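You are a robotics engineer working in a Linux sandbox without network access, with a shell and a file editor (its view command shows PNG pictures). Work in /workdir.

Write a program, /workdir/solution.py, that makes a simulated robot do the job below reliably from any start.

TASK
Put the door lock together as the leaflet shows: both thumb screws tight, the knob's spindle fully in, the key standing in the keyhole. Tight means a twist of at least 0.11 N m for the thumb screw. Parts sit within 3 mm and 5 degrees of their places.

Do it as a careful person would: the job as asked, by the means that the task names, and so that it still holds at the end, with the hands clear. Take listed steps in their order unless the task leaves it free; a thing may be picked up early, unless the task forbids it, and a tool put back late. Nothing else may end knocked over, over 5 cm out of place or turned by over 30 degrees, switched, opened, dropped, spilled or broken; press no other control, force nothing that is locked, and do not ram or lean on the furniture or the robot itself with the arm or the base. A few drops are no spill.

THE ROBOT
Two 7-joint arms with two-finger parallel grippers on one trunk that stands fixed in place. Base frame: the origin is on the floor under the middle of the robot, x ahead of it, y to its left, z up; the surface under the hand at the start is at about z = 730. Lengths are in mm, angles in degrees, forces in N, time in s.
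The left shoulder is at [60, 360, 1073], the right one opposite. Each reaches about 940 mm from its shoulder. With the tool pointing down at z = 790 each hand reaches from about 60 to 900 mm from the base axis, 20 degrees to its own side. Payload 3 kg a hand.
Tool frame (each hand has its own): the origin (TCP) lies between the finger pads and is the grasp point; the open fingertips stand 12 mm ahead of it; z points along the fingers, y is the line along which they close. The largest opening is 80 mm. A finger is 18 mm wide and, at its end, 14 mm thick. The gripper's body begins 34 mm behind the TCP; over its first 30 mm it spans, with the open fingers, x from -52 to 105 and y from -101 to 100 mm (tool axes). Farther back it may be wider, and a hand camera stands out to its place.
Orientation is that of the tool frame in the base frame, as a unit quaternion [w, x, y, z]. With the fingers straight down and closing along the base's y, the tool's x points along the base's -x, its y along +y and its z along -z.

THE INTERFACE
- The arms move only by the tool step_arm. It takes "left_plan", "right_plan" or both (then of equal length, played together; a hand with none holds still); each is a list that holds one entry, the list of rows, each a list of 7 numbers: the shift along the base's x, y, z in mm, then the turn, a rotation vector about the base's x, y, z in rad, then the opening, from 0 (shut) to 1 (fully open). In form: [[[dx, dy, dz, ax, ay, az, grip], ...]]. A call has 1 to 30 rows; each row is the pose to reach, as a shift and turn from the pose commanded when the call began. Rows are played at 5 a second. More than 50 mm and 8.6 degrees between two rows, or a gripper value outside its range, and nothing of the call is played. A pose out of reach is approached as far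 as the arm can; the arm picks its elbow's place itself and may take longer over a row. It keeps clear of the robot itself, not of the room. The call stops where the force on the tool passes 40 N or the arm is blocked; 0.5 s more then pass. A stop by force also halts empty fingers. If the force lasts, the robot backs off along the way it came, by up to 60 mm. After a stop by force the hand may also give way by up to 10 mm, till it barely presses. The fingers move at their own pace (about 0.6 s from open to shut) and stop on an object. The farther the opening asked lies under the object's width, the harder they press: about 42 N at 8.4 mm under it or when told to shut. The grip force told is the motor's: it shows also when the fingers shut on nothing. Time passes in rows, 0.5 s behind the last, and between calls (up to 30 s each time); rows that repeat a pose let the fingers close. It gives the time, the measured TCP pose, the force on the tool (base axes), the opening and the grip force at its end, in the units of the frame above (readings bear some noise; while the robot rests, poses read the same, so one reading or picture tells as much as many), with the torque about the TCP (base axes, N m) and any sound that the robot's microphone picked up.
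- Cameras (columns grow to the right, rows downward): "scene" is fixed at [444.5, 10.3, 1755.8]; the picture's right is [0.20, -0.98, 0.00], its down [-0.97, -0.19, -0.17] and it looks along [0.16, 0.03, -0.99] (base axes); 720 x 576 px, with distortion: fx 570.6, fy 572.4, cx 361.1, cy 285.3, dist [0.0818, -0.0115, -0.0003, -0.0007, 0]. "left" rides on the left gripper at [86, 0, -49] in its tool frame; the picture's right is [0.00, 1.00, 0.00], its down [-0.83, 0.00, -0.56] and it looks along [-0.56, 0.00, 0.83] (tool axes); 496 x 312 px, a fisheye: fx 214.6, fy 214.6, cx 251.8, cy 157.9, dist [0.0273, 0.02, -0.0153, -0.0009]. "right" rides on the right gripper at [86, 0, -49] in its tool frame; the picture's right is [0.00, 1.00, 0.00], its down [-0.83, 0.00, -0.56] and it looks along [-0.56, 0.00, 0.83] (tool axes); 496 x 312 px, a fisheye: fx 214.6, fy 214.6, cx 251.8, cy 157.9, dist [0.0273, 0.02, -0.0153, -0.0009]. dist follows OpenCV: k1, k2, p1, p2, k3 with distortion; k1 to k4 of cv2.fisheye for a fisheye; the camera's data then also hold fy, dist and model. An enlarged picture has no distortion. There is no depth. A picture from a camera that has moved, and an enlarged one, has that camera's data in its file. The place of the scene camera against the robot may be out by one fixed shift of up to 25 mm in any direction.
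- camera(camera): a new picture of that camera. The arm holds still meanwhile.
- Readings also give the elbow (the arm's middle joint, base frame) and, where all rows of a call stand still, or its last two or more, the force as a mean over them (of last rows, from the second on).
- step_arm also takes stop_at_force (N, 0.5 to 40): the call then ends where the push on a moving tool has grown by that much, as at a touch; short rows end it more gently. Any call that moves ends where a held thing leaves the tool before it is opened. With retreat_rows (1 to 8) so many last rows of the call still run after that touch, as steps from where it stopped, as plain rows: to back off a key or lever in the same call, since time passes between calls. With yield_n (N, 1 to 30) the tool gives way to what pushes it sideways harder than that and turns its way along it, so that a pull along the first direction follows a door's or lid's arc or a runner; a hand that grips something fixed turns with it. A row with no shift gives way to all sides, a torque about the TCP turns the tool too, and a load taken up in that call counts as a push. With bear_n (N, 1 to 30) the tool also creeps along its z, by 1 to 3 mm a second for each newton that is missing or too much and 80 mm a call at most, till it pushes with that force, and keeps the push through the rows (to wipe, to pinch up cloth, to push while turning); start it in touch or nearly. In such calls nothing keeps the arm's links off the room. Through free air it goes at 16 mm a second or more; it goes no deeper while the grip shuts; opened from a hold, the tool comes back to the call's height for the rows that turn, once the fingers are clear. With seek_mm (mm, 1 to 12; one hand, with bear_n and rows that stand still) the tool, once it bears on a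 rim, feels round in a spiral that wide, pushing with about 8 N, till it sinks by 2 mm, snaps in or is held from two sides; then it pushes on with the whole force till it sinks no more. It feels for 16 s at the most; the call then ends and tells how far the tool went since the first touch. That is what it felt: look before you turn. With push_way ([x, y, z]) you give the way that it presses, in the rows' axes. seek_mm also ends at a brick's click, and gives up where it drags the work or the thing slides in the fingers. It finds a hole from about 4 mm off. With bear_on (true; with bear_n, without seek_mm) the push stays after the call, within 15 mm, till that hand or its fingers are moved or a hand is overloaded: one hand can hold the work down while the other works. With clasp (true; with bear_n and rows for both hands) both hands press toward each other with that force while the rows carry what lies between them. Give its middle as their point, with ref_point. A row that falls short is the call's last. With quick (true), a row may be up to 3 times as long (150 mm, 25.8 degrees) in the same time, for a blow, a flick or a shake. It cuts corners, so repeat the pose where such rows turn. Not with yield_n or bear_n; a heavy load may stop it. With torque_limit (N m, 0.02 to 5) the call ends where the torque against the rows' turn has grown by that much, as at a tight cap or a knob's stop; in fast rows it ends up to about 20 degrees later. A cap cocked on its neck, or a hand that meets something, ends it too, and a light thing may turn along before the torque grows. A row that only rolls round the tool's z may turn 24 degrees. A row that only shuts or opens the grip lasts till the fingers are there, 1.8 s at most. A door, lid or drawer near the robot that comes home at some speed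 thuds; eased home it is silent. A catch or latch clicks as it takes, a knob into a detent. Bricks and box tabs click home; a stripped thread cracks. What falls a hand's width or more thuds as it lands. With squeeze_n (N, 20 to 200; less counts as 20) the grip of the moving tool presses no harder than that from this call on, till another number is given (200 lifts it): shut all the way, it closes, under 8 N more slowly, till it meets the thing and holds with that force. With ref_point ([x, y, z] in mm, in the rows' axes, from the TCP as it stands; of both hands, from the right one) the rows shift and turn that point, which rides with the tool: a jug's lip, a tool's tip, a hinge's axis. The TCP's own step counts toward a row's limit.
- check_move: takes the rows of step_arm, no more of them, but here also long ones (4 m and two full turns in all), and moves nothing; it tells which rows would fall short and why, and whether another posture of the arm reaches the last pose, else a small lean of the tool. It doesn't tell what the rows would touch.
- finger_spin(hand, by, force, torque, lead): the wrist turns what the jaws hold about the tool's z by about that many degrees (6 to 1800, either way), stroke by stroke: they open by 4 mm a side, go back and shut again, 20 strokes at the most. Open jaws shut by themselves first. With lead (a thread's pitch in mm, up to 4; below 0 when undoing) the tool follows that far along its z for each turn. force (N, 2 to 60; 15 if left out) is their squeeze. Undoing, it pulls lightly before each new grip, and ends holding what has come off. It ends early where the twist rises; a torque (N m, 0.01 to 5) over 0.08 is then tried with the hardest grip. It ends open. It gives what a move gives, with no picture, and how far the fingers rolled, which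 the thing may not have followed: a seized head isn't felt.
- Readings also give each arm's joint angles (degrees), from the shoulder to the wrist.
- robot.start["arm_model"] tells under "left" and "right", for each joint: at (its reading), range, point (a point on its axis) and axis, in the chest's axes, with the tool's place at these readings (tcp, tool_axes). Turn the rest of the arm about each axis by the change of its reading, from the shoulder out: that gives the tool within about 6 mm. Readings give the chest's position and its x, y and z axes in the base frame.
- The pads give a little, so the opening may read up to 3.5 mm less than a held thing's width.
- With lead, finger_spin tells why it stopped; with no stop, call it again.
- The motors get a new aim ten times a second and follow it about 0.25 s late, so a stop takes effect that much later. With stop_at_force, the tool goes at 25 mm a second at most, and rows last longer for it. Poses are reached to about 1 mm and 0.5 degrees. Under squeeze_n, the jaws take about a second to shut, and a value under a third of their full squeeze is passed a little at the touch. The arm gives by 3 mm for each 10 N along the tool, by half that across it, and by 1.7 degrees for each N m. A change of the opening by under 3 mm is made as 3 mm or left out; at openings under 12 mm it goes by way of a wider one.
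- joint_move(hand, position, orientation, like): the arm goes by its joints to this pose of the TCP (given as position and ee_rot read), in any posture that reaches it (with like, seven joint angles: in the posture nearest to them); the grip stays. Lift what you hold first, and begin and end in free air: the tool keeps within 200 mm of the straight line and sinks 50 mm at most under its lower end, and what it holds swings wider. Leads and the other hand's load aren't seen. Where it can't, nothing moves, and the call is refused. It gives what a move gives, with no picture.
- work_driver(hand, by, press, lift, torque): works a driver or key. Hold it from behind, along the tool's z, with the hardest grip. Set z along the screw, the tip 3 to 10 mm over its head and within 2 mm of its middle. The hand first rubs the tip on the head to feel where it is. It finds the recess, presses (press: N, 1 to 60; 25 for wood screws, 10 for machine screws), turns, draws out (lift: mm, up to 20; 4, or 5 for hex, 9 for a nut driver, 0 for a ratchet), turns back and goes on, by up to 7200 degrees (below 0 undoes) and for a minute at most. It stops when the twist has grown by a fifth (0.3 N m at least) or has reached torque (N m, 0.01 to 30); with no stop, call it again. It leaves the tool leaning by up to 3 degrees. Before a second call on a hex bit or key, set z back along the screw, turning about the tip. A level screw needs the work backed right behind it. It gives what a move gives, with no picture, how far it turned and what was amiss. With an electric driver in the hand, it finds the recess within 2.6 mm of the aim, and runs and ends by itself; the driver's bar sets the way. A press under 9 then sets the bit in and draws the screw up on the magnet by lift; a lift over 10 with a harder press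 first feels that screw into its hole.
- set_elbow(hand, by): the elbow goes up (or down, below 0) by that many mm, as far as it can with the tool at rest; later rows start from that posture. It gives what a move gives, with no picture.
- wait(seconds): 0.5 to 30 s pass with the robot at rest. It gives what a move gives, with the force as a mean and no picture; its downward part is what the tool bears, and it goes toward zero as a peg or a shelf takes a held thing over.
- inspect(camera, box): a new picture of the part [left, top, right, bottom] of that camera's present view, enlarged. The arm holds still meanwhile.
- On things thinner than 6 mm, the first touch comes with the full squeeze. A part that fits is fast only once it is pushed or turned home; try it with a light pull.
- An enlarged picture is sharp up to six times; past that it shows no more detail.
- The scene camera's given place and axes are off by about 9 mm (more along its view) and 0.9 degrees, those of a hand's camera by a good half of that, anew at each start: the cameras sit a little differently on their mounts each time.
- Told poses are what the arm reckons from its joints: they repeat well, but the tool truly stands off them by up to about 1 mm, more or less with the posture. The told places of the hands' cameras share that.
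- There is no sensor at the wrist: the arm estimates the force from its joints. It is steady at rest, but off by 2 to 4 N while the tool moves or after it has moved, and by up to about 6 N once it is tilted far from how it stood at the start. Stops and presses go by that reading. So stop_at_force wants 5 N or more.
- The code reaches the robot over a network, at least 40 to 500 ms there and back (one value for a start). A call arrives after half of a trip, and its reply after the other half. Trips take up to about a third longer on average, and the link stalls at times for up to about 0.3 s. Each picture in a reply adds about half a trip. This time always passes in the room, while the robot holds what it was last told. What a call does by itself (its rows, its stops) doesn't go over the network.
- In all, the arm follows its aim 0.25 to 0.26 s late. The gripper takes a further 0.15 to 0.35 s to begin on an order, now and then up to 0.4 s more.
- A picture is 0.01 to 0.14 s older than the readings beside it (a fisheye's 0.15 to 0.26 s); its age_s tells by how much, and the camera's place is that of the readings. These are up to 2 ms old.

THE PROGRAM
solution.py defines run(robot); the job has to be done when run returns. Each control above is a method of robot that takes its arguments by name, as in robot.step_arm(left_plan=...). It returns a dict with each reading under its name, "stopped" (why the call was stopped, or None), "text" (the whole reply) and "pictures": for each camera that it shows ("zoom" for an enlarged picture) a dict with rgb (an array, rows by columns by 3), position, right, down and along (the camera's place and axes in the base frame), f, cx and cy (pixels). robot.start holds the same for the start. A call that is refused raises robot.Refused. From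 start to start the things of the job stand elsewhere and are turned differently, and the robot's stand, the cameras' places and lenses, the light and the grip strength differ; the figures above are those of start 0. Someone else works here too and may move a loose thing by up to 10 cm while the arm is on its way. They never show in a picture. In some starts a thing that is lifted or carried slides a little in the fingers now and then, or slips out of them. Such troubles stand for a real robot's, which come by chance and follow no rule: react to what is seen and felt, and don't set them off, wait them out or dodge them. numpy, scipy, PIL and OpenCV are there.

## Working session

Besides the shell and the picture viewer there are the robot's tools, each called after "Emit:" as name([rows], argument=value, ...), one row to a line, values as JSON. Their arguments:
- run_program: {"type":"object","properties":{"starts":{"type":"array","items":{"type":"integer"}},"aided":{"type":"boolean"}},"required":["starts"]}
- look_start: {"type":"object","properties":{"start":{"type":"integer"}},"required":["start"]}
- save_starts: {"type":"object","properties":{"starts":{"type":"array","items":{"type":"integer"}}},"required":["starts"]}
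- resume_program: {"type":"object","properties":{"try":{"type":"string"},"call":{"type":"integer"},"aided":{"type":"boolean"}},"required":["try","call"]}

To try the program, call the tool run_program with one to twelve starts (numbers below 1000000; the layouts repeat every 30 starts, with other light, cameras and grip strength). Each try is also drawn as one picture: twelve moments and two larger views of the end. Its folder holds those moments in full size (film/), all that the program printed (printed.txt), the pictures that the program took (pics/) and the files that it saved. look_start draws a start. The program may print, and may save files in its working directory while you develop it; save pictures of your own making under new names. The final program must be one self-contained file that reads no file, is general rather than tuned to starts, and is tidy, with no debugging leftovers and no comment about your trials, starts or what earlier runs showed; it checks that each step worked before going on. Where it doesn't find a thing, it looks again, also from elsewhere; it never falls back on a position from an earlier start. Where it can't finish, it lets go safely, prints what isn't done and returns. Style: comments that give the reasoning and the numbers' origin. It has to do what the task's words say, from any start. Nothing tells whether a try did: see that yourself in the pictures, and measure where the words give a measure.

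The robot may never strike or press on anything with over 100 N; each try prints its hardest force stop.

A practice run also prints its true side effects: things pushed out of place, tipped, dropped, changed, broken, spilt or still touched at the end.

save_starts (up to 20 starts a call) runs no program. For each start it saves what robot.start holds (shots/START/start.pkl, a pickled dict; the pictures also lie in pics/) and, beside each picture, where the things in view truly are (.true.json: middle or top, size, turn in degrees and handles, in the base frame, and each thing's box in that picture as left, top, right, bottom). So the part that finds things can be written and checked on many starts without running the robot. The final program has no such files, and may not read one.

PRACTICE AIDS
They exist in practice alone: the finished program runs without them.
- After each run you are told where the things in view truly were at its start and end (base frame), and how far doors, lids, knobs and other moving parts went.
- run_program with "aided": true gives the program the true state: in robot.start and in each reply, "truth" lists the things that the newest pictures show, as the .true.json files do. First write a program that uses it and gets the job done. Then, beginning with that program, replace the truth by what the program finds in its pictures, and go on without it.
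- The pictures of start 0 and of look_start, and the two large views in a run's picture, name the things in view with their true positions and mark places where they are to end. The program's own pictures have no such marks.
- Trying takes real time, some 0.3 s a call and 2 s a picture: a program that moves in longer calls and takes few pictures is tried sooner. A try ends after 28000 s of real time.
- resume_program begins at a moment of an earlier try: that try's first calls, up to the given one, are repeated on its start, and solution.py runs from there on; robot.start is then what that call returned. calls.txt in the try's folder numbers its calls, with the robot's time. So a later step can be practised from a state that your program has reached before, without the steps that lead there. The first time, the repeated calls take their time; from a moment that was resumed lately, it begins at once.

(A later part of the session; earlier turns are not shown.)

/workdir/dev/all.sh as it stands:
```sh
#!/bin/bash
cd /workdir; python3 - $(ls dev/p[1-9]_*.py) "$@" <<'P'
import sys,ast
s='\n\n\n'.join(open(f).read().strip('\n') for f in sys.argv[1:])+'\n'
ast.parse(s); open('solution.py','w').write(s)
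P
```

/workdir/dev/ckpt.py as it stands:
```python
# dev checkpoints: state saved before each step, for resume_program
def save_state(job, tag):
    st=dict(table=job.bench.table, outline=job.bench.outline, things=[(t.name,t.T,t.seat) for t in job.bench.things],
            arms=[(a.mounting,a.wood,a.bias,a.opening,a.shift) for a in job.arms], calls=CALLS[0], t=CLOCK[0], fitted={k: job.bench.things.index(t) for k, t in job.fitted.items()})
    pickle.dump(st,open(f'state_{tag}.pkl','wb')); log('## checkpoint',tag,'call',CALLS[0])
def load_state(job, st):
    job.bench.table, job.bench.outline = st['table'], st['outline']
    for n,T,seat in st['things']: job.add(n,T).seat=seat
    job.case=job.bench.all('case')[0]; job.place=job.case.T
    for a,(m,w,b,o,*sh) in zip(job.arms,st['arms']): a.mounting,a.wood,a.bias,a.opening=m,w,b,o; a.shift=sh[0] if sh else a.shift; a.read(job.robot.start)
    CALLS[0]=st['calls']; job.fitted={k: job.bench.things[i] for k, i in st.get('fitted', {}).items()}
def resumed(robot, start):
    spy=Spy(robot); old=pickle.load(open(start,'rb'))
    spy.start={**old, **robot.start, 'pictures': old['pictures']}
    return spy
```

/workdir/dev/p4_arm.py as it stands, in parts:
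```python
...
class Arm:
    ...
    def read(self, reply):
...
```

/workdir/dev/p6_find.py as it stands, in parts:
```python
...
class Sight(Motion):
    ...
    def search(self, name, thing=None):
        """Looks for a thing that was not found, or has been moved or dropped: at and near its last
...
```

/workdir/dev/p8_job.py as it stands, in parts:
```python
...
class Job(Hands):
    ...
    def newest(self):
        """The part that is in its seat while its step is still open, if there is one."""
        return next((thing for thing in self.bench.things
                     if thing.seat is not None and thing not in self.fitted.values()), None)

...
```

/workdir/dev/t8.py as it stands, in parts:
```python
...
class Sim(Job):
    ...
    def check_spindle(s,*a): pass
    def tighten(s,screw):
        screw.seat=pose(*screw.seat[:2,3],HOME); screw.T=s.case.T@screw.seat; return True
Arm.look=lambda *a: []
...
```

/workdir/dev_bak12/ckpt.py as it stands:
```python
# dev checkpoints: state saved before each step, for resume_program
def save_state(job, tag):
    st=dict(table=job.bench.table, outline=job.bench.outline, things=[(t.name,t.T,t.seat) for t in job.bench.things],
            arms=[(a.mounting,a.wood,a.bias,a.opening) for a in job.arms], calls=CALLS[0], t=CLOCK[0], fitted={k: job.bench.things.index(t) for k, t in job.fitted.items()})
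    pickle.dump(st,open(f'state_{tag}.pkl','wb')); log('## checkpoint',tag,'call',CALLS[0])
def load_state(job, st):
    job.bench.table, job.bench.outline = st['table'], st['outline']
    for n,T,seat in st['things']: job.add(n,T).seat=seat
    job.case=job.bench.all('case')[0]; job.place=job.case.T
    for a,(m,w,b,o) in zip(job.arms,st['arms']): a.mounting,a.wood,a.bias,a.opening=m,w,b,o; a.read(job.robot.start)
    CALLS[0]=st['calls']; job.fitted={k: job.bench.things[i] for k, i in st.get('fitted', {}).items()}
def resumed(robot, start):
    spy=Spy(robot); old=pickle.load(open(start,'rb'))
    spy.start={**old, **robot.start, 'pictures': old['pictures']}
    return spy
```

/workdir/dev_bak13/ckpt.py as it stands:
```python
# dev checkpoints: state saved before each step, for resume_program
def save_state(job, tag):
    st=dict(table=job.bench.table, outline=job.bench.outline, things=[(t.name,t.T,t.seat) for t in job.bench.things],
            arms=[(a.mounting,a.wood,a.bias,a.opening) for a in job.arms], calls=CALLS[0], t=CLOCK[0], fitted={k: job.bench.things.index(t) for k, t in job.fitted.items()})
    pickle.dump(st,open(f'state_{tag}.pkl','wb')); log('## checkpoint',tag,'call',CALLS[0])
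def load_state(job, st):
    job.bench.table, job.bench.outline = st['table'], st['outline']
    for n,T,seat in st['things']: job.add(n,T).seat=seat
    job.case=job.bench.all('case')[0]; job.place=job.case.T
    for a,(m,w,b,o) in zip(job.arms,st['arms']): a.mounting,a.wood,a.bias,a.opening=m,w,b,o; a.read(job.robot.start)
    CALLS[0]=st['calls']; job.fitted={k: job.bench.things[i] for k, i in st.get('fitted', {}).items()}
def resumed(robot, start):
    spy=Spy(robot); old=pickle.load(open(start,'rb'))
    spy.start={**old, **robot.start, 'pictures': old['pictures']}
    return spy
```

```bash
cd /workdir/dev && sed -i 's/    def tighten(s,screw):\n//' t8.py && python3 - <<'P'
s=open('t8.py').read()
s=s.replace("""    def tighten(s,screw):
        screw.seat""","""    def tighten(s,name,seat):
        screw=s.newest()
        screw.seat""")
open('t8.py','w').write(s)
P
(OMP_NUM_THREADS=1 timeout 570 python3 t8.py $(seq 0 2 29) > ../out/t8_0.txt 2>&1 &  OMP_NUM_THREADS=1 timeout 570 python3 t8.py $(seq 1 2 29) > ../out/t8_1.txt 2>&1; wait); cat ../out/t8_0.txt ../out/t8_1.txt | cut -c1-200
```

```text
0 casL0>(648,90) deadL2 levL2 levL2 levL4 latcL4 folL2 sprR5 covR8>(756,-304) covR0 scrL0 scrL0 knoL0 keyR0 [4s]
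2 casR0>(660,15) deadL4 levL4 levL7 levL8 latcL4 folR2 sprR9>(758,-18) sprR3 covR0 scrL0 scrR0 knoL0 keyR0 [6s]
4 casL0>(636,-30) deadL2 levL2 levL6 levL9 latcL4 folL2 sprL13>(744,9) sprL3 covR0 scrR0 scrR0 knoR0 keyR0 [6s]
6 casL0>(660,60) deadL6 levL2 levL2 levL2 latcL4 folL2 sprL3 covR8>(816,44) covL0 scrL0 scrL0 knoR0 keyR0 [4s]
8 latcL1>(546,102) casL0>(684,15) deadL2 levL2 levL2 levL2 latcL4 folL2 sprR9>(786,-78) sprR3 covR0 scrL0 scrL0 knoR0 keyR0 [5s]
10 casL0>(684,0) deadL4 levL2 levL2 levL2 latcL4 folL9>(774,70) folL2 sprR12>(774,-80) sprR3 covR6>(804,-80) covR0 scrR0 scrR0 knoR0 keyR0 [6s]
12 casR0>(648,15) deadR2 levL2 levL2 levL6 latcL4>(666,160) latcR4 folL2 sprR3 covR0 scrR0 scrR0 knoR0 keyR0 [4s]
14 casL0>(684,15) deadR6 levL5 levL6 levL6 latcR4 folL2 sprL3 covR0 scrR0 scrR0 knoR0 keyR0 [3s]
16 casL0>(660,60) deadL15>(696,270) deadL2 levL2 levL2 levL2 latcL4 folL2 sprL3 covR0 scrL0 scrL0 knoR0 keyL0 [4s]
18 casR0>(636,45) deadL6 levL2 levL7 levL7 latcL6>(604,192) latcR4 folL2 sprR3 covR0 scrR0 scrR0 knoL0 keyR0 [3s]
20 knoR1>(694,-112) casL0>(648,75) deadL4 levL2 levL2 levL2 latcL4>(634,248) latcR4 folL2 sprR3 covR10>(754,-352) covR0 scrL0 scrR0 knoR0 keyR0 [6s]
22 deadL3>(608,220) casL0>(672,-45) deadL2 levL2 levL2 levL2 latcL4 folL2 sprR8>(758,-140) sprR3 covR0 scrR0 scrR0 knoR0 keyR0 [6s]
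24 casL0>(684,15) deadL2 levL2 levL2 levL2 latcL4 folL2 sprR9>(758,-80) sprR3 covR0 scrR0 scrR0 knoR6 keyR0 [5s]
26 covR4>(818,-344) casL2>(672,45) deadL2 levL2 levL2 levL2 latcL4 folR2 sprR5 covR0 scrL0 scrL0 knoR0 keyR0 [5s]
28 casL0>(636,120) deadL2 levL2 levL2 levL2 latcL4 folL9>(756,140) folL2 sprL3 covR5 scrL0 scrL0 knoL0 keyL0 [5s]
1 casR0>(672,45) deadL2 levL2 levL2 levL2 latcL4 folR2 sprL3 covR0 scrR0 scrR0 knoL0 keyR0 [3s]
3 casL0>(708,0) deadL2 levL2 levL2 levL2 latcL4 folL2 sprL3 covR6 scrL0 scrL0 knoR0 keyR0 [3s]
5 casL0>(648,-75) deadR2 levL2 levL2 levL4 latcL4 folL7>(754,-20) folR2 sprR5 covR0 scrR0 scrR0 knoR0 keyR0 [5s]
7 deadL4 levL2 levL2 levL8 latcL4 folR2 sprL9>(756,10) sprR3 covR0 scrR0 scrR0 knoR0 keyR0 [6s]
9 latcL1>(684,212) folL2>(594,-148) casL0>(660,15) deadL4 levL2 levL2 levL2 latcL4 folR2 sprR3 covR0 scrL0 scrR0 knoR0 keyR0 [7s]
11 casL0>(648,75) deadL4 levL10 levL8 levL8 latcL6 folL7>(726,-2) folR2 sprR10>(546,-62) sprR3 covR0 scrL0 scrL0 knoR0 keyL0 [17s]
13 casL0>(636,105) deadL2 levL7 levL6 levL6 latcL4 folL9>(742,88) folL2 sprR3 covR7 scrL0 scrL0 knoR0 keyL0 [4s]
15 deadL2>(636,268) casR2>(660,60) deadL4 levL10 levL8 levL8 latcL7>(696,178) latcL4 folL2 sprL3 covR0 scrL0 scrL0 knoR8 keyL0 [10s]
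17 casR0>(684,-30) deadL2 levL2 levL2 levL6 latcL4 folL7>(724,130) folL2 sprL3 covR4 scrL0 scrL0 knoR0 keyR0 [4s]
19 covL8>(684,318) sprL2>(774,48) casL0>(636,90) deadL6 levL3 levL4 levL6 latcL5>(774,138) latcL4 folL2 sprL3 covL0 scrL0 scrL0 knoR0 keyR0 [6s]
21 casR0>(672,30) deadL6 levL2 levL2 levL2 latcR17>(786,130) latcL4 folL8>(786,130) folL2 sprR3 covR2 scrR0 scrR0 knoR0 keyR0 [5s]
23 casR1>(648,75) deadL2 levL2 levL2 levL2 latcL4 folL2 sprL3 covR0 scrL0 scrR0 knoL0 keyR0 [4s]
25 casL0>(624,120) deadL2 levL2 levL4 levL6 latcL12>(786,140) latcL4 folL2 sprL8>(756,200) sprL3 covR0 scrL0 scrL0 knoL4 keyL0 [5s]
27 covR13>(866,-376) deadR12>(776,44) deadR2 levL2 levL2 levL2 latcL4>(686,164) latcR4 folL2 sprL16>(746,74) sprL3 covR5 scrR0 scrR0 knoR0 keyR0 [6s]
29 folL1>(544,8) casL0>(672,45) deadL2 levL2 levL2 levL2 latcL4 folL2 sprL3 covR2 scrL0 scrR0 knoR0 keyR0 [5s]
```

```bash
cd /workdir && rm -rf dev_bak14 && mkdir dev_bak14 && cp dev/p*.py dev_bak14/ && dev/all.sh dev/hooks.py dev/ckpt.py
```

```text
(no output)
```

Emit:
run_program(starts=[208,210,229,225,27,26,10,237])

```text
start 208: the program ran to its end; ended at 1606 s after 824 calls; force stops 0; side effects: none; picture: runs/047_start208/film.png
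truly, at the start (base frame, mm): lock case middle [711.0, 159.0, 742.0], turned -90.0 degrees; dead bolt middle [568.0, 234.0, 737.0], turned 75.0 degrees; latch bolt middle [682.0, 403.0, 737.0], turned -100.0 degrees; square-holed follower middle [872.0, 120.0, 739.0], turned 19.0 degrees; latch spring middle [543.0, -19.0, 737.0], turned -108.0 degrees; lock lever middle [774.0, 443.0, 751.0], turned 10.0 degrees; lock lever middle [784.0, 389.0, 751.0], turned 10.0 degrees; lock lever middle [794.0, 335.0, 751.0], turned 10.0 degrees; lock cover middle [779.0, -81.0, 755.0], turned -66.0 degrees; door knob middle [563.0, -182.0, 767.0], turned -95.0 degrees; iron key middle [647.0, -122.0, 774.0], turned -87.0 degrees; thumb screw middle [642.0, -32.0, 767.0], turned -87.0 degrees; thumb screw middle [645.0, -77.0, 767.0], turned -87.0 degrees; screw holder middle [646.0, -107.0, 748.0], turned -87.0 degrees; cover holder middle [750.0, -123.0, 739.0], turned -85.0 degrees; lever holder middle [788.0, 390.0, 740.0], turned -80.0 degrees
truly, at the end (base frame, mm): lock case middle [632.0, 119.0, 742.0], turned -91.0 degrees; dead bolt middle [617.0, 91.0, 740.0], turned -91.0 degrees; latch bolt middle [665.0, 103.0, 740.0], turned -91.0 degrees; latch spring middle [650.0, 100.0, 740.0], turned -91.0 degrees; lock lever middle [620.0, 111.0, 737.0], turned -90.0 degrees; lock lever middle [620.0, 111.0, 743.0], turned -90.0 degrees; lock lever middle [620.0, 111.0, 740.0], turned -90.0 degrees; lock cover middle [632.0, 120.0, 758.0], turned -91.0 degrees; door knob middle [648.0, 155.0, 773.0], turned 179.0 degrees; iron key middle [599.0, 112.0, 771.0], turned -91.0 degrees; thumb screw middle [642.0, 59.0, 754.0], turned -94.0 degrees; thumb screw middle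 [596.0, 180.0, 754.0], turned -142.0 degrees
Trying again: the left hand did not get where it was sent (stopped in row 7 (left hand): the held thing left the tool; the commanded pose is now the measured one).
Trying again: the left hand did not get where it was sent (stopped in row 8 (left hand): the held thing left the tool; the commanded pose is now the measured one).
Trying again: the left hand did not get where it was sent (stopped in row 11 (left hand): the held thing left the tool; the commanded pose is now the measured one).
Trying again: the lock is not where it was.
The lock is put together.

start 210: the program ran to its end; ended at 1191 s after 646 calls; force stops 0; side effects: none; picture: runs/047_start210/film.png
truly, at the start (base frame, mm): lock case middle [725.0, 135.0, 742.0], turned -68.0 degrees; dead bolt middle [623.0, 333.0, 737.0], turned -72.0 degrees; latch bolt middle [714.0, 416.0, 737.0], turned 72.0 degrees; square-holed follower middle [616.0, 204.0, 739.0], turned 152.0 degrees; latch spring middle [756.0, -11.0, 737.0], turned 150.0 degrees; lock lever middle [829.0, 403.0, 751.0], turned -4.0 degrees; lock lever middle [825.0, 348.0, 751.0], turned -4.0 degrees; lock lever middle [821.0, 293.0, 751.0], turned -4.0 degrees; lock cover middle [792.0, -136.0, 755.0], turned 177.0 degrees; door knob middle [570.0, -193.0, 767.0], turned -126.0 degrees; iron key middle [649.0, -186.0, 774.0], turned -90.0 degrees; thumb screw middle [648.0, -96.0, 767.0], turned -90.0 degrees; thumb screw middle [648.0, -141.0, 767.0], turned -90.0 degrees; screw holder middle [649.0, -171.0, 748.0], turned -90.0 degrees; lever holder middle [829.0, 348.0, 740.0], turned -94.0 degrees; cover holder middle [775.0, -149.0, 739.0], turned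 -78.0 degrees
truly, at the end (base frame, mm): lock case middle [644.0, 75.0, 742.0], turned 122.0 degrees; dead bolt middle [642.0, 107.0, 740.0], turned 122.0 degrees; latch bolt middle [608.0, 72.0, 740.0], turned 122.0 degrees; square-holed follower middle [647.0, 33.0, 742.0], turned 122.0 degrees; latch spring middle [620.0, 82.0, 740.0], turned 122.0 degrees; lock lever middle [651.0, 89.0, 740.0], turned 122.0 degrees; lock lever middle [651.0, 89.0, 737.0], turned 122.0 degrees; lock lever middle [651.0, 89.0, 743.0], turned 122.0 degrees; lock cover middle [644.0, 75.0, 758.0], turned 122.0 degrees; door knob middle [651.0, 36.0, 773.0], turned 32.0 degrees; iron key middle [670.0, 100.0, 771.0], turned 123.0 degrees; thumb screw middle [603.0, 120.0, 754.0], turned 150.0 degrees; thumb screw middle [708.0, 44.0, 754.0], turned 150.0 degrees
Trying again: the spring is not where it was.
The lock is put together.

start 229: the program ran to its end; ended at 1080 s after 692 calls; force stops 0; side effects: none; picture: runs/047_start229/film.png
truly, at the start (base frame, mm): lock case middle [655.0, 162.0, 742.0], turned 169.0 degrees; dead bolt middle [636.0, 446.0, 737.0], turned -97.0 degrees; latch bolt middle [798.0, 141.0, 737.0], turned 106.0 degrees; square-holed follower middle [755.0, 542.0, 739.0], turned 142.0 degrees; latch spring middle [704.0, 50.0, 737.0], turned 0.0 degrees; lock lever middle [821.0, 455.0, 751.0], turned 6.0 degrees; lock lever middle [827.0, 400.0, 751.0], turned 6.0 degrees; lock lever middle [833.0, 345.0, 751.0], turned 6.0 degrees; lock cover middle [841.0, 127.0, 746.0], turned 109.0 degrees; door knob middle [683.0, -310.0, 767.0], turned 53.0 degrees; iron key middle [685.0, -150.0, 774.0], turned -102.0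 degrees; thumb screw middle [703.0, -62.0, 767.0], turned -102.0 degrees; thumb screw middle [694.0, -106.0, 767.0], turned -102.0 degrees; screw holder middle [688.0, -135.0, 748.0], turned -102.0 degrees; cover holder middle [820.0, -70.0, 739.0], turned -90.0 degrees
truly, at the end (base frame, mm): lock case middle [635.0, 90.0, 742.0], turned -91.0 degrees; dead bolt middle [619.0, 61.0, 740.0], turned -91.0 degrees; latch bolt middle [667.0, 73.0, 740.0], turned -91.0 degrees; latch spring middle [652.0, 70.0, 740.0], turned -91.0 degrees; lock lever middle [622.0, 81.0, 737.0], turned -92.0 degrees; lock lever middle [622.0, 81.0, 740.0], turned -91.0 degrees; lock lever middle [622.0, 81.0, 743.0], turned -91.0 degrees; lock cover middle [635.0, 89.0, 758.0], turned -91.0 degrees; door knob middle [651.0, 124.0, 773.0], turned -2.0 degrees; iron key middle [602.0, 82.0, 771.0], turned -91.0 degrees; thumb screw middle [644.0, 29.0, 754.0], turned -131.0 degrees; thumb screw middle [600.0, 150.0, 754.0], turned -61.0 degrees
The lock is put together.

start 225: the program ran to its end; ended at 1467 s after 676 calls; force stops 0; side effects: none; picture: runs/047_start225/film.png
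truly, at the start (base frame, mm): lock case middle [784.0, 48.0, 742.0], turned -82.0 degrees; dead bolt middle [624.0, 63.0, 737.0], turned 41.0 degrees; latch bolt middle [777.0, 196.0, 737.0], turned 9.0 degrees; square-holed follower middle [653.0, 481.0, 739.0], turned 84.0 degrees; latch spring middle [603.0, 218.0, 737.0], turned -148.0 degrees; lock lever middle [792.0, 396.0, 751.0], turned 1.0 degrees; lock lever middle [792.0, 341.0, 751.0], turned 1.0 degrees; lock lever middle [793.0, 286.0, 751.0], turned 1.0 degrees; lock cover middle [787.0, -197.0, 755.0], turned 104.0 degrees; door knob middle [652.0, -317.0, 745.0], turned 127.0 degrees; iron key middle [613.0, -174.0, 774.0], turned -97.0 degrees; thumb screw middle [623.0, -85.0, 767.0], turned -97.0 degrees; thumb screw middle [618.0, -130.0, 767.0], turned -97.0 degrees; screw holder middle [614.0, -160.0, 748.0], turned -97.0 degrees; cover holder middle [788.0, -155.0, 739.0], turned -108.0 degrees; lever holder middle [796.0, 341.0, 740.0], turned -89.0 degrees
truly, at the end (base frame, mm): lock case middle [657.0, 63.0, 742.0], turned 119.0 degrees; dead bolt middle [656.0, 96.0, 740.0], turned 118.0 degrees; latch bolt middle [621.0, 62.0, 740.0], turned 118.0 degrees; square-holed follower middle [656.0, 22.0, 742.0], turned 119.0 degrees; latch spring middle [633.0, 71.0, 740.0], turned 115.0 degrees; lock lever middle [663.0, 76.0, 737.0], turned 119.0 degrees; lock lever middle [663.0, 76.0, 740.0], turned 119.0 degrees; lock lever middle [663.0, 76.0, 743.0], turned 119.0 degrees; lock cover middle [657.0, 63.0, 758.0], turned 119.0 degrees; door knob middle [660.0, 25.0, 773.0], turned -61.0 degrees; iron key middle [681.0, 86.0, 771.0], turned 119.0 degrees; thumb screw middle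 [618.0, 111.0, 754.0], turned 171.0 degrees; thumb screw middle [718.0, 28.0, 754.0], turned 131.0 degrees
Trying again: the dead bolt is not where it was.
The lock is put together.

start 27: the program ran to its end; ended at 1473 s after 684 calls; force stops 0; side effects: none; picture: runs/047_start27/film.png
truly, at the start (base frame, mm): lock case middle [645.0, 38.0, 742.0], turned 94.0 degrees; dead bolt middle [799.0, -6.0, 737.0], turned -87.0 degrees; latch bolt middle [678.0, 241.0, 737.0], turned -68.0 degrees; square-holed follower middle [590.0, 231.0, 739.0], turned 104.0 degrees; latch spring middle [890.0, 52.0, 737.0], turned -62.0 degrees; lock lever middle [801.0, 330.0, 751.0], turned -3.0 degrees; lock lever middle [799.0, 275.0, 751.0], turned -3.0 degrees; lock lever middle [796.0, 220.0, 751.0], turned -3.0 degrees; lock cover middle [869.0, -65.0, 745.0], turned 94.0 degrees; door knob middle [731.0, -433.0, 767.0], turned 137.0 degrees; iron key middle [701.0, -219.0, 774.0], turned -75.0 degrees; thumb screw middle [678.0, -132.0, 767.0], turned -75.0 degrees; thumb screw middle [690.0, -176.0, 767.0], turned -75.0 degrees; screw holder middle [697.0, -205.0, 748.0], turned -75.0 degrees; cover holder middle [829.0, -199.0, 739.0], turned -91.0 degrees
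truly, at the end (base frame, mm): lock case middle [646.0, 38.0, 742.0], turned 94.0 degrees; dead bolt middle [659.0, 67.0, 740.0], turned 95.0 degrees; latch bolt middle [614.0, 51.0, 740.0], turned 94.0 degrees; square-holed follower middle [629.0, 0.0, 742.0], turned 95.0 degrees; lock lever middle [659.0, 47.0, 737.0], turned 94.0 degrees; lock lever middle [659.0, 47.0, 740.0], turned 94.0 degrees; lock lever middle [659.0, 48.0, 743.0], turned 94.0 degrees; lock cover middle [646.0, 38.0, 758.0], turned 94.0 degrees; door knob middle [634.0, 1.0, 773.0], turned -83.0 degrees; iron key middle [678.0, 48.0, 771.0], turned 95.0 degrees; thumb screw middle [631.0, 97.0, 754.0], turned 113.0 degrees; thumb screw middle [687.0, -19.0, 754.0], turned 90.0 degrees
Trying again: the right hand did not get where it was sent (stopped in row 7 (right hand): the held thing left the tool; the commanded pose is now the measured one).
The lock is put together.

start 26: the program ran to its end; ended at 1148 s after 664 calls; force stops 0; side effects: none; picture: runs/047_start26/film.png
truly, at the start (base frame, mm): lock case middle [799.0, 59.0, 742.0], turned -7.0 degrees; dead bolt middle [640.0, 243.0, 737.0], turned -26.0 degrees; latch bolt middle [715.0, 423.0, 737.0], turned -158.0 degrees; square-holed follower middle [536.0, 181.0, 739.0], turned 101.0 degrees; latch spring middle [599.0, -357.0, 737.0], turned 51.0 degrees; lock lever middle [815.0, 297.0, 751.0], turned -7.0 degrees; lock lever middle [808.0, 242.0, 751.0], turned -7.0 degrees; lock lever middle [801.0, 188.0, 751.0], turned -7.0 degrees; lock cover middle [633.0, 31.0, 737.0], turned 102.0 degrees; door knob middle [709.0, -378.0, 767.0], turned -153.0 degrees; iron key middle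 [618.0, -206.0, 774.0], turned -86.0 degrees; thumb screw middle [611.0, -117.0, 767.0], turned -86.0 degrees; thumb screw middle [614.0, -161.0, 767.0], turned -86.0 degrees; screw holder middle [617.0, -191.0, 748.0], turned -86.0 degrees; cover holder middle [770.0, -170.0, 739.0], turned -90.0 degrees; lever holder middle [811.0, 242.0, 740.0], turned -97.0 degrees
truly, at the end (base frame, mm): lock case middle [671.0, 46.0, 742.0], turned -89.0 degrees; dead bolt middle [657.0, 17.0, 740.0], turned -89.0 degrees; latch bolt middle [703.0, 31.0, 740.0], turned -89.0 degrees; square-holed follower middle [692.0, 83.0, 742.0], turned -89.0 degrees; latch spring middle [689.0, 27.0, 740.0], turned -88.0 degrees; lock lever middle [658.0, 38.0, 737.0], turned -90.0 degrees; lock lever middle [658.0, 38.0, 740.0], turned -90.0 degrees; lock lever middle [658.0, 37.0, 743.0], turned -90.0 degrees; lock cover middle [671.0, 47.0, 758.0], turned -90.0 degrees; door knob middle [687.0, 83.0, 773.0], turned -179.0 degrees; iron key middle [638.0, 38.0, 771.0], turned -89.0 degrees; thumb screw middle [682.0, -13.0, 754.0], turned -84.0 degrees; thumb screw middle [633.0, 106.0, 754.0], turned -92.0 degrees; screw holder middle [617.0, -191.0, 748.0], turned -86.0 degrees
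The lock is put together.

start 10: the program ran to its end; ended at 1119 s after 648 calls; force stops 0; side effects: none; picture: runs/047_start10/film.png
truly, at the start (base frame, mm): lock case middle [692.0, -13.0, 742.0], turned 2.0 degrees; dead bolt middle [633.0, 265.0, 737.0], turned 152.0 degrees; latch bolt middle [679.0, 153.0, 737.0], turned -8.0 degrees; square-holed follower middle [847.0, 46.0, 739.0], turned 87.0 degrees; latch spring middle [879.0, -105.0, 737.0], turned -173.0 degrees; lock lever middle [817.0, 340.0, 751.0], turned -10.0 degrees; lock lever middle [808.0, 286.0, 751.0], turned -10.0 degrees; lock lever middle [799.0, 232.0, 751.0], turned -10.0 degrees; lock cover middle [847.0, -221.0, 753.0], turned 89.0 degrees; door knob middle [726.0, -411.0, 767.0], turned -46.0 degrees; iron key middle [687.0, -245.0, 774.0], turned -67.0 degrees; thumb screw middle [652.0, -162.0, 767.0], turned -67.0 degrees; thumb screw middle [670.0, -203.0, 767.0], turned -67.0 degrees; screw holder middle [681.0, -231.0, 748.0], turned -67.0 degrees; lever holder middle [812.0, 286.0, 740.0], turned -100.0 degrees
truly, at the end (base frame, mm): lock case middle [679.0, -4.0, 742.0], turned -122.0 degrees; dead bolt middle [652.0, -20.0, 740.0], turned -123.0 degrees; latch bolt middle [698.0, -35.0, 740.0], turned -122.0 degrees; square-holed follower middle [715.0, 16.0, 742.0], turned -119.0 degrees; latch spring middle [684.0, -29.0, 740.0], turned -122.0 degrees; lock lever middle [664.0, -4.0, 737.0], turned -121.0 degrees; lock lever middle [664.0, -4.0, 740.0], turned -121.0 degrees; lock lever middle [664.0, -4.0, 743.0], turned -122.0 degrees; lock cover middle [679.0, -4.0, 758.0], turned -122.0 degrees; door knob middle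 [710.0, 18.0, 773.0], turned 149.0 degrees; iron key middle [645.0, 7.0, 771.0], turned -121.0 degrees; thumb screw middle [656.0, -60.0, 754.0], turned -63.0 degrees; thumb screw middle [680.0, 67.0, 754.0], turned -14.0 degrees
The lock is put together.

start 237: the program ran to its end; ended at 1368 s after 670 calls; force stops 0; side effects: none; picture: runs/047_start237/film.png
truly, at the start (base frame, mm): lock case middle [645.0, 38.0, 742.0], turned 94.0 degrees; dead bolt middle [799.0, -6.0, 737.0], turned -87.0 degrees; latch bolt middle [678.0, 241.0, 737.0], turned -68.0 degrees; square-holed follower middle [590.0, 231.0, 739.0], turned 104.0 degrees; latch spring middle [890.0, 52.0, 737.0], turned -62.0 degrees; lock lever middle [801.0, 330.0, 751.0], turned -3.0 degrees; lock lever middle [799.0, 275.0, 751.0], turned -3.0 degrees; lock lever middle [796.0, 220.0, 751.0], turned -3.0 degrees; lock cover middle [869.0, -65.0, 745.0], turned 94.0 degrees; door knob middle [731.0, -433.0, 767.0], turned 137.0 degrees; iron key middle [701.0, -219.0, 774.0], turned -75.0 degrees; thumb screw middle [678.0, -132.0, 767.0], turned -75.0 degrees; thumb screw middle [690.0, -176.0, 767.0], turned -75.0 degrees; screw holder middle [697.0, -205.0, 748.0], turned -75.0 degrees; cover holder middle [829.0, -199.0, 739.0], turned -91.0 degrees
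truly, at the end (base frame, mm): lock case middle [644.0, 38.0, 742.0], turned 94.0 degrees; dead bolt middle [657.0, 67.0, 740.0], turned 94.0 degrees; latch bolt middle [611.0, 52.0, 740.0], turned 94.0 degrees; square-holed follower middle [626.0, 1.0, 742.0], turned 94.0 degrees; lock lever middle [657.0, 47.0, 737.0], turned 93.0 degrees; lock lever middle [657.0, 47.0, 740.0], turned 94.0 degrees; lock lever middle [657.0, 47.0, 743.0], turned 94.0 degrees; lock cover middle [644.0, 38.0, 758.0], turned 94.0 degrees; door knob middle [631.0, 2.0, 773.0], turned -86.0 degrees; iron key middle [678.0, 48.0, 771.0], turned 94.0 degrees; thumb screw middle [629.0, 97.0, 754.0], turned 95.0 degrees; thumb screw middle [685.0, -20.0, 754.0], turned 93.0 degrees
Trying again: the spring is not where it was.
The lock is put together.
```

```bash
cd /workdir; for n in 208 210 229 225 27 26 10 237; do echo "== $n"; grep -E 'calibrated|seated (spring|follower|knob)|check(ed)? .*holder' runs/047_start$n/log.txt | cut -c1-170; done; grep -n -A60 '== spring' runs/047_start225/log.txt | cut -c1-170 | tail -75
```

```text
== 208
[134s c67] calibrated right shift [ 2.51 -0.13 -3.73] bias [-0.03  0.32 -0.63] [ -2.73  -3.38 -12.32   0.03   0.06  -0.11] [711.93 159.23 729.16] -90.0 True
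[156s c75] calibrated left shift [-0.12 -0.01  0.16] bias [-0.67  0.94  0.2 ] [-4.62  0.92 -1.09 -0.54  0.14  0.08] [711.39 158.84 730.24] -90.0 True
[827s c512] seated follower [-0.08  0.26  0.26  0.07  0.08 -0.31]
[867s c547] seated spring [ 0.1   0.26  0.1   0.03 -0.09  0.1 ]
[1562s c796] seated knob [-0.56  0.44  0.92  0.18 -0.32  0.12]
== 210
[111s c67] calibrated right shift [0.02 0.12 0.33] bias [ 0.43 -0.33 -0.57] [  3.71  -0.71 -10.37   0.31   0.43   0.06] [726.29 135.18 729.36] -67.9 True
[131s c75] calibrated left shift [-0.05  0.07  0.07] bias [ 1.04 -0.07  0.31] [-0.26  1.74  8.89 -0.11  0.07 -0.29] [726.72 135.35 730.56] -68.0 True
[404s c298] seated follower [ 0.31 -0.28  0.07  0.11 -0.09  0.44]
[580s c389] seated spring [ 0.32  0.07  0.31  0.04 -0.08 -0.08]
[1142s c616] seated knob [-0.35 -0.33  0.87  0.11 -0.19  0.2 ]
== 229
[117s c67] calibrated right shift [-0.02 -0.04  0.06] bias [-0.11 -0.3  -0.43] [ 6.58 -0.64 10.21 -0.2  -0.04 -0.47] [655.32 161.51 729.38] 168.6 True
[137s c75] calibrated left shift [-1.16  0.12 -0.51] bias [ 0.47 -0.46 -0.07] [-4.7   6.12  6.48 -0.13 -0.25  0.04] [654.97 161.34 729.31] 169.1 True
[498s c422] seated follower [ 0.3  -0.08  0.22  0.08  0.14  0.66]
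[527s c457] seated spring [ 0.2   0.12  0.19 -0.09 -0.07  0.24]
[1046s c664] seated knob [-0.13  0.13  0.69  0.38 -0.15 -0.04]
== 225
[140s c67] calibrated right shift [0.03 0.05 0.13] bias [-0.32 -0.17 -0.42] [-0.27 -6.66  5.51 -0.43 -0.11 -0.02] [783.47  47.61 728.88] -82.0 True
[163s c75] calibrated left shift [-0.12  0.16  0.37] bias [-0.52 -0.59  0.05] [ 1.17 -2.05  8.24 -0.19 -0.15 -0.06] [782.93  47.44 729.16] -81.9 True
[708s c395] seated follower [ 0.27  0.44  0.42 -0.31 -0.04  0.18]
[762s c430] seated spring [-0.35 -0.08  0.2  -0.07  0.07 -2.38]
[1405s c645] seated knob [-0.12  0.18  0.71 -0.18 -0.49 -0.02]
== 27
[146s c67] calibrated right shift [-0.09  0.06  0.13] bias [-0.11 -0.29 -0.33] [-1.25  1.2  -5.57 -0.73 -0.34 -0.04] [645.31  37.63 729.22] 93.8 True
[169s c75] calibrated left shift [-3.53 -0.16 -2.42] bias [-0.01 -0.67  0.  ] [-0.3   6.14 -3.97 -0.01  0.14  0.  ] [645.86  38.45 728.94] 94.1 True
[732s c411] seated follower [ 0.03 -0.04 -0.06  0.16  0.13 -1.09]
[811s c461] seated spring [-0.14 -0.12  0.25  0.03  0.09  0.32]
[1417s c656] seated knob [-0.19 -0.48  0.8   0.13 -0.28  0.37]
== 26
[128s c67] calibrated right shift [-0.04 -0.01 -0.13] bias [-0.45 -0.32 -0.35] [ 5.47  0.67 -9.86  0.11 -0.29 -0.21] [798.5  58.4 729.2] -6.8 True
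[149s c75] calibrated left shift [ 0.07 -0.05  0.16] bias [-0.38 -0.83  0.19] [ 0.31 -0.41  6.43 -0.12  0.24  0.24] [798.1   57.52 729.84] -6.8 True
[525s c409] seated follower [ 0.4   0.14  0.43  0.02  0.09 -0.28]
[570s c445] seated spring [ 0.3  -0.    0.23 -0.02 -0.06  2.12]
[1107s c637] seated knob [ 0.77  0.24  0.84 -0.13 -0.08 -0.12]
== 10
[117s c67] calibrated right shift [ 1.23  0.06 -1.34] bias [ 0.01 -0.49 -0.76] [  0.62  -3.75 -12.27   0.21  -0.06  -0.02] [693.2  -13.98 729.8 ] 2.6 True
[137s c75] calibrated left shift [-0.12  0.02  0.51] bias [ 0.24 -0.94 -0.37] [ 2.72  0.14 12.   -0.47 -0.09 -0.  ] [692.34 -14.59 729.46] 2.6 True
[433s c374] seated follower [-0.2  -0.08 -0.04  0.22 -0.07 -0.03]
[497s c418] seated spring [ 0.06 -0.71  0.07  0.03  0.1   0.42]
[1082s c621] seated knob [-0.06  0.06  0.98 -0.17 -0.28 -0.02]
== 237
[133s c67] calibrated right shift [-0.03 -0.19  0.43] bias [ 0.15 -0.26 -0.74] [ 4.2   5.88  4.89 -0.28 -0.1   0.08] [645.32  38.34 729.27] 94.2 True
[155s c75] calibrated left shift [-0.16 -0.1   0.2 ] bias [ 0.28 -0.53  0.14] [-0.65  2.06  2.52  0.11  0.27  0.28] [645.61  37.27 730.24] 94.0 True
[551s c346] seated follower [-0.05  0.35  0.22 -0.02  0.08 -0.23]
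[752s c435] seated spring [ 0.18  0.4  -0.07 -0.04  0.05 -0.01]
[1316s c641] seated knob [ 0.4   0.07  1.02  0.27 -0.35 -0.16]
456:[708s c395] == spring left cost 3.1 at [603. 217. 736.] tilt 0 grasp [ 0.  -0.  21.5] [  0.   0.   0. 180.] 21.3 3 wind 28
457-[719s c398]   fit 387 spring  v1 n359 s0.69 d [ 0.22 -0.38  0.03  0.   -0.    0.31] sd [0.34 0.24 0.72 0.29 0.3  0.49]
458-[719s c398]   fit 388 spring  v1 n360 s0.70 d [-0.01  0.01  0.01 -0.01  0.01  0.02] sd [0.24 0.14 0.36 0.48 0.74 0.49]
459-[722s c400]   fit 389 spring  v2 n713 s0.63 d [ 0.02  0.24 -0.26  0.01 -0.01 -0.1 ] sd [0.3  0.2  0.44 0.29 0.29 0.37]
460-[722s c400]   fit 390 spring  v2 n705 s0.63 d [-0.12  0.03  0.02 -0.02  0.03 -0.11] sd [0.23 0.11 0.28 0.46 0.68 0.39]
461-[730s c405]   fit 391 spring hand v1 n470 s0.83 d [-0.1  -0.04 -0.13  0.07 -0.05 -0.16] sd [0.39 0.16 0.27 0.54 0.91 0.54]
462-[730s c405]   fit 392 spring hand v1 n459 s0.84 d [-0.25  0.    0.02  0.22 -1.32 -0.61] sd [0.9  0.2  0.63 1.04 1.62 0.9 ]
463-[730s c405]   fit 393 spring hand v1 n471 s0.83 d [-0.    0.    0.01  0.02 -0.   -0.  ] sd [0.38 0.15 0.27 0.53 0.91 0.53]
464-[730s c405]   fit 394 spring hand v1 n481 s0.83 d [-0.02  0.01  0.02  0.02 -0.   -0.04] sd [0.33 0.15 0.23 0.47 0.68 0.52]
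465-[730s c405] insert spring
466-[737s c407]   fit 395 spring hand v1 n523 s0.60 d [-0.06 -0.09 -0.09  0.11  0.26 -0.67] sd [0.41 0.19 0.28 0.56 0.98 0.76]
467-[737s c407]   fit 396 spring hand v1 n485 s0.68 d [-1.2   0.4   1.01 -1.11 -5.96 11.23] sd [1.31 0.23 0.91 1.13 1.91 0.88]
468-[737s c407]   fit 397 spring hand v1 n500 s0.70 d [-0.   -0.18 -0.04 -0.   -0.05  0.48] sd [0.41 0.17 0.29 0.55 0.94 0.66]
469-[737s c407]   fit 398 spring hand v1 n491 s0.72 d [ 0.05  0.05 -0.08 -0.04 -0.01 -0.48] sd [0.31 0.18 0.27 0.48 0.71 0.58]
470-[737s c407]   held [  8.36  11.06  42.52  -1.28   5.86 -12.04] None
471-[737s c409]   fit 399 case  v2 n1323 s0.74 d [ 0.04 -0.05 -0.02 -0.02 -0.02 -0.04] sd [0.11 0.11 0.13 0.1  0.12 0.1 ]
472-[742s c411]   fit 400 spring hand v1 n456 s0.74 d [-0.04  0.02 -0.08 -0.11 -0.12  0.65] sd [0.41 0.16 0.29 0.54 0.98 0.51]
473-[742s c411]   fit 401 spring hand v1 n488 s0.78 d [-0.1  -0.14 -0.12 -0.02  2.26  1.48] sd [1.1  0.21 0.79 1.13 1.62 0.68]
474-[742s c411]   fit 402 spring hand v1 n474 s0.78 d [ 0.    0.02 -0.   -0.02  0.02 -0.04] sd [0.39 0.16 0.28 0.55 0.91 0.47]
475-[742s c411]   fit 403 spring hand v1 n450 s0.75 d [ 0.01  0.03 -0.01 -0.03 -0.01 -0.13] sd [0.31 0.16 0.27 0.47 0.69 0.4 ]
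476-[742s c411]   held [12.49 11.96 28.49 -0.3   0.07 -0.87] None
477-[742s c415]   fit 404 case  v4 n1399 s0.83 d [ 0.05  0.12  0.06 -0.01 -0.01  0.04] sd [0.07 0.07 0.07 0.06 0.09 0.07]
478-[748s c417]   ! step_arm {'stop_at_force': 7} stopped in row 6 (left hand): the force on the tool changed by as much as was asked
479-[755s c418]   ! step_arm {'bear_n': 7, 'seek_mm': 2, 'push_way': [0, 0, -1]} the left tool went since the first touch: [0.7, 1.5, -17.3] | stopped in row 2 (left hand
480-[755s c419]   fit 405 spring hand v1 n353 s0.56 d [ 0.22  0.28  0.34 -0.25  0.01  1.32] sd [0.41 0.19 0.3  0.56 1.06 0.72]
481-[755s c419]   fit 406 spring hand v1 n338 s0.71 d [-0.09  0.05  0.78 -0.45 -2.    4.89] sd [1.51 0.21 1.04 1.06 2.17 0.76]
482-[755s c419]   fit 407 spring hand v1 n347 s0.71 d [ 0.02 -0.01  0.01 -0.03  0.02  0.11] sd [0.41 0.15 0.3  0.54 1.06 0.59]
483-[755s c419]   fit 408 spring hand v1 n340 s0.70 d [-0.    0.    0.01 -0.01 -0.04 -0.02] sd [0.3  0.18 0.29 0.48 0.74 0.6 ]
484-[755s c419]   held [11.11 11.29  5.92 -0.72  2.46 -4.37] stopped in row 2 (left hand): it sank and bears again, or is held from two sides; the commanded pose is now t
485-[755s c423]   fit 409 case  v4 n1202 s0.82 d [-0.54  0.56  0.22 -0.01 -0.02 -0.15] sd [0.08 0.07 0.07 0.06 0.08 0.08]
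486-[762s c429]   fit 410 case  v4 n1522 s0.79 d [-0.01 -0.05 -0.24  0.01  0.01 -0.03] sd [0.08 0.07 0.09 0.07 0.09 0.07]
487-[762s c430]   fit 411 spring  v1 n402 s0.66 d [ 0.37  0.06  0.18 -0.03 -0.1  -2.38] sd [0.41 0.45 0.74 0.91 0.89 0.55]
488-[762s c430]   fit 412 spring  v1 n401 s0.68 d [ 0.01  0.06 -0.01  0.    0.02 -0.26] sd [0.28 0.16 0.33 0.48 0.72 0.54]
489-[762s c430] seated spring [-0.35 -0.08  0.2  -0.07  0.07 -2.38]
490-[762s c430] review range(3, 7)
491-[777s c441]   fit 413 case  v8 n3492 s0.80 d [ 0.22 -0.25 -0.14  0.12  0.07 -0.01] sd [0.04 0.05 0.1  0.11 0.15 0.04]
492-[777s c441]   fit 414 lever  v8 n855 s0.75 d [-0.05 -0.13  0.6   0.04  0.02  0.42] sd [0.07 0.06 0.23 0.34 0.36 0.13]
493-[777s c441]   fit 415 lever  v8 n858 s0.75 d [-0.04 -0.11  0.74  0.08  0.02  0.48] sd [0.07 0.06 0.25 0.34 0.37 0.14]
494-[777s c441]   fit 416 latch bolt  v8 n1364 s0.80 d [ 0.16  0.08  0.24  0.07 -0.25 -0.03] sd [0.06 0.09 0.17 0.24 0.28 0.05]
495-[777s c441]   fit 417 latch bolt  v8 n1377 s0.79 d [ 0.21  0.02  0.24  0.15 -0.22 -0.04] sd [0.05 0.08 0.18 0.22 0.28 0.05]
496-[777s c441]   fit 418 follower  v8 n366 s0.73 d [ 0.21  0.09  0.1   0.07  0.02 -0.11] sd [0.11 0.13 0.28 0.37 0.36 0.53]
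497-[777s c441]   fit 419 follower  v8 n369 s0.73 d [ 0.2   0.13  0.14  0.08  0.02 -0.31] sd [0.11 0.14 0.31 0.37 0.37 0.71]
498-[777s c441]   fit 420 follower  v8 n364 s0.74 d [ 0.06 -0.01  0.04 -0.03 -0.29  0.05] sd [0.18 0.13 0.26 0.42 0.56 0.7 ]
499-[777s c441]   fit 421 follower  v8 n352 s0.47 d [ -0.03   0.09   0.02  -0.06  -0.25 -19.21] sd [0.18 0.14 0.31 0.44 0.58 1.46]
500-[777s c441]   fit 422 follower  v8 n361 s0.50 d [  0.01  -0.01  -0.02  -0.01  -0.13 -15.91] sd [0.2  0.14 0.31 0.44 0.63 1.99]
501-[777s c441]   fit 423 follower  v8 n372 s0.60 d [ 0.03  0.02  0.04 -0.03 -0.35  1.57] sd [0.18 0.15 0.28 0.44 0.55 1.38]
502-[777s c441]   fit 424 follower  v8 n378 s0.52 d [-0.01 -0.01  0.01 -0.   -0.21 22.  ] sd [0.18 0.13 0.29 0.42 0.58 1.69]
503-[777s c441]   fit 425 follower  v8 n325 s0.44 d [-0.05  0.12 -0.   -0.07 -0.13 -3.93] sd [0.23 0.16 0.32 0.46 0.68 1.27]
504-[777s c441]   fit 426 spring  v8 n806 s0.66 d [-0.26  0.05  0.14 -0.    0.   -0.99] sd [0.08 0.09 0.31 0.38 0.37 0.2 ]
505-[777s c441]   fit 427 spring  v8 n811 s0.66 d [-0.4   0.18  0.17 -0.01  0.03 -1.06] sd [0.07 0.09 0.35 0.38 0.37 0.19]
506-[777s c441]   fit 428 spring  v8 n812 s0.65 d [ 0.   -0.01  0.07  0.06 -0.   -0.05] sd [0.13 0.07 0.31 0.43 0.68 0.2 ]
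507-[777s c441]   fit 429 spring  v8 n692 s0.47 d [ 0.03  0.01  0.05  0.03 -0.1   4.79] sd [0.13 0.11 0.33 0.47 0.68 0.72]
508-[777s c441]   fit 430 spring  v8 n718 s0.43 d [-0.01 -0.05  0.05  0.   -0.04 19.9 ] sd [0.13 0.12 0.34 0.47 0.69 1.06]
509-[777s c441]   fit 431 spring  v8 n748 s0.48 d [-0.01  0.04  0.02 -0.02 -0.03 15.49] sd [0.14 0.11 0.32 0.46 0.69 0.8 ]
510-[777s c441]   fit 432 spring  v8 n718 s0.49 d [  0.08  -0.08  -0.02   0.01   0.01 -35.73] sd [0.13 0.12 0.32 0.47 0.68 0.63]
511-[777s c441]   fit 433 spring  v8 n689 s0.49 d [ 0.    0.    0.    0.03 -0.08 -3.06] sd [0.13 0.11 0.31 0.47 0.67 1.21]
512-[777s c441] ## checkpoint 7 call 441
513-[777s c441] == cover right cost 0.0 at [ 787. -199.  752.] tilt 1 grasp [-36.05  15.05  18.3 ] [  -0.    0.    0. -113.] 34.2 0 wind 22
514-[788s c442] unwind left 130
515-[791s c443] unwound 21
516-[794s c448]   fit 434 cover  v4 n3304 s0.86 d [-0.64  1.68  1.33  0.07  1.13  0.01] sd [0.07 0.11 0.13 0.18 0.14 0.07]
```

```bash
cd /workdir && python3 - <<'P'
import glob,re,numpy as np
rows={}
for f in sorted(glob.glob('runs/0[34]*/log.txt')):
    if f.split('/')[1][:3] < '035': continue
    held=None; landed=False
    for l in open(f):
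        if '  held [' in l: held=[float(x) for x in re.findall(r'-?\d+\.\d*',l.split('held')[1].split(']')[0])]
        if 'seek_mm' in l: landed=True
        m=re.search(r'seated ([a-z ]+) \[(.*)\]',l)
        if m and held:
            s=[float(x) for x in m.group(2).split()]
            rows.setdefault(m.group(1),[]).append((held[5],s[5],landed,f.split('/')[1])); held=None; landed=False
for k in ('spring','follower','lever','dead bolt','latch bolt','key','cover'):
    r=rows[k]; a=np.array([x[:2] for x in r])
    print(k,len(r),'held sd',a[:,0].std().round(2),'seated sd',a[:,1].std().round(2),[(x[0],x[1],x[2],x[3][9:]) for x in r if max(abs(x[0]),abs(x[1]))>1.7])
P
grep -h calibrated runs/043*/log.txt | cut -c1-140
```

```text
spring 37 held sd 0.97 seated sd 1.15 [(-0.28, 1.73, False, '146'), (-3.95, -3.53, False, '148'), (-0.11, -1.73, False, '148'), (-0.19, 2.47, False, '206'), (-4.37, -2.38, True, '225'), (0.02, 2.12, False, '26')]
follower 37 held sd 0.3 seated sd 0.49 []
lever 119 held sd 0.32 seated sd 0.34 []
dead bolt 44 held sd 0.34 seated sd 1.37 [(0.0, -9.0, False, '184')]
latch bolt 40 held sd 0.38 seated sd 0.64 [(0.64, -2.75, False, '154'), (1.49, 2.41, False, '154')]
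key 36 held sd 25.03 seated sd 0.44 [(-152.14, 0.29, True, '123')]
cover 36 held sd 0.29 seated sd 0.38 []
[67s c45] calibrated right [-1.25  1.54 -2.88  0.04  0.72  0.3 ] [645.12  37.98 729.13] 94.3 True
[86s c53] calibrated left [ 1.4  -6.39 -1.24 -0.13 -0.06  0.08] [644.55  38.06 730.12] 94.1 True
[80s c45] calibrated right [ -2.81  -2.71 -12.71   0.5    0.06  -0.18] [712.26 159.6  725.28] -90.0 True
[102s c53] calibrated left [-4.73  1.08 -1.13 -0.43  0.22  0.11] [711.64 158.76 730.44] -90.0 True
[70s c45] calibrated right [ 2.3   1.32  1.75 -0.01 -0.02  0.33] [770.19  76.   729.05] -88.4 True
[90s c53] calibrated left [-1.12  0.78  0.19 -0.3  -0.08 -0.34] [769.83  75.41 730.12] -89.0 True
[64s c45] calibrated right [  3.7   -0.73 -10.38   0.32   0.44   0.06] [726.05 135.14 729.48] -67.9 True
[84s c53] calibrated left [-0.49  1.77  8.87 -0.09  0.28 -0.23] [726.76 135.46 730.29] -68.1 True
[68s c45] calibrated right [-1.51 -3.8  -8.92 -0.12 -0.24 -0.17] [692.38  50.46 728.98] 122.5 True
[88s c53] calibrated left [-1.03  0.65  4.59 -0.04  0.02 -0.13] [691.83  50.73 729.49] 122.5 True
[75s c45] calibrated right [-0.68 -3.25  9.07  0.   -0.26 -0.33] [696.06 -34.74 729.14] 153.2 True
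[96s c53] calibrated left [-0.35  3.37 -2.6  -0.2  -0.05 -0.21] [696.68 -33.79 729.99] 153.2 True
[81s c45] calibrated right [-0.31 -6.66  5.49 -0.41 -0.09 -0.02] [783.37  47.49 728.93] -82.0 True
[104s c53] calibrated left [ 1.07 -2.01  8.25 -0.16 -0.07 -0.04] [782.92  47.46 729.53] -81.9 True
[68s c45] calibrated right [ 6.59 -0.55 10.19 -0.15 -0.08 -0.5 ] [655.48 161.55 729.54] 168.7 True
[89s c53] calibrated left [-4.84  5.54  6.67 -0.58 -0.09  0.14] [655.07 161.32 729.15] 169.1 True
```

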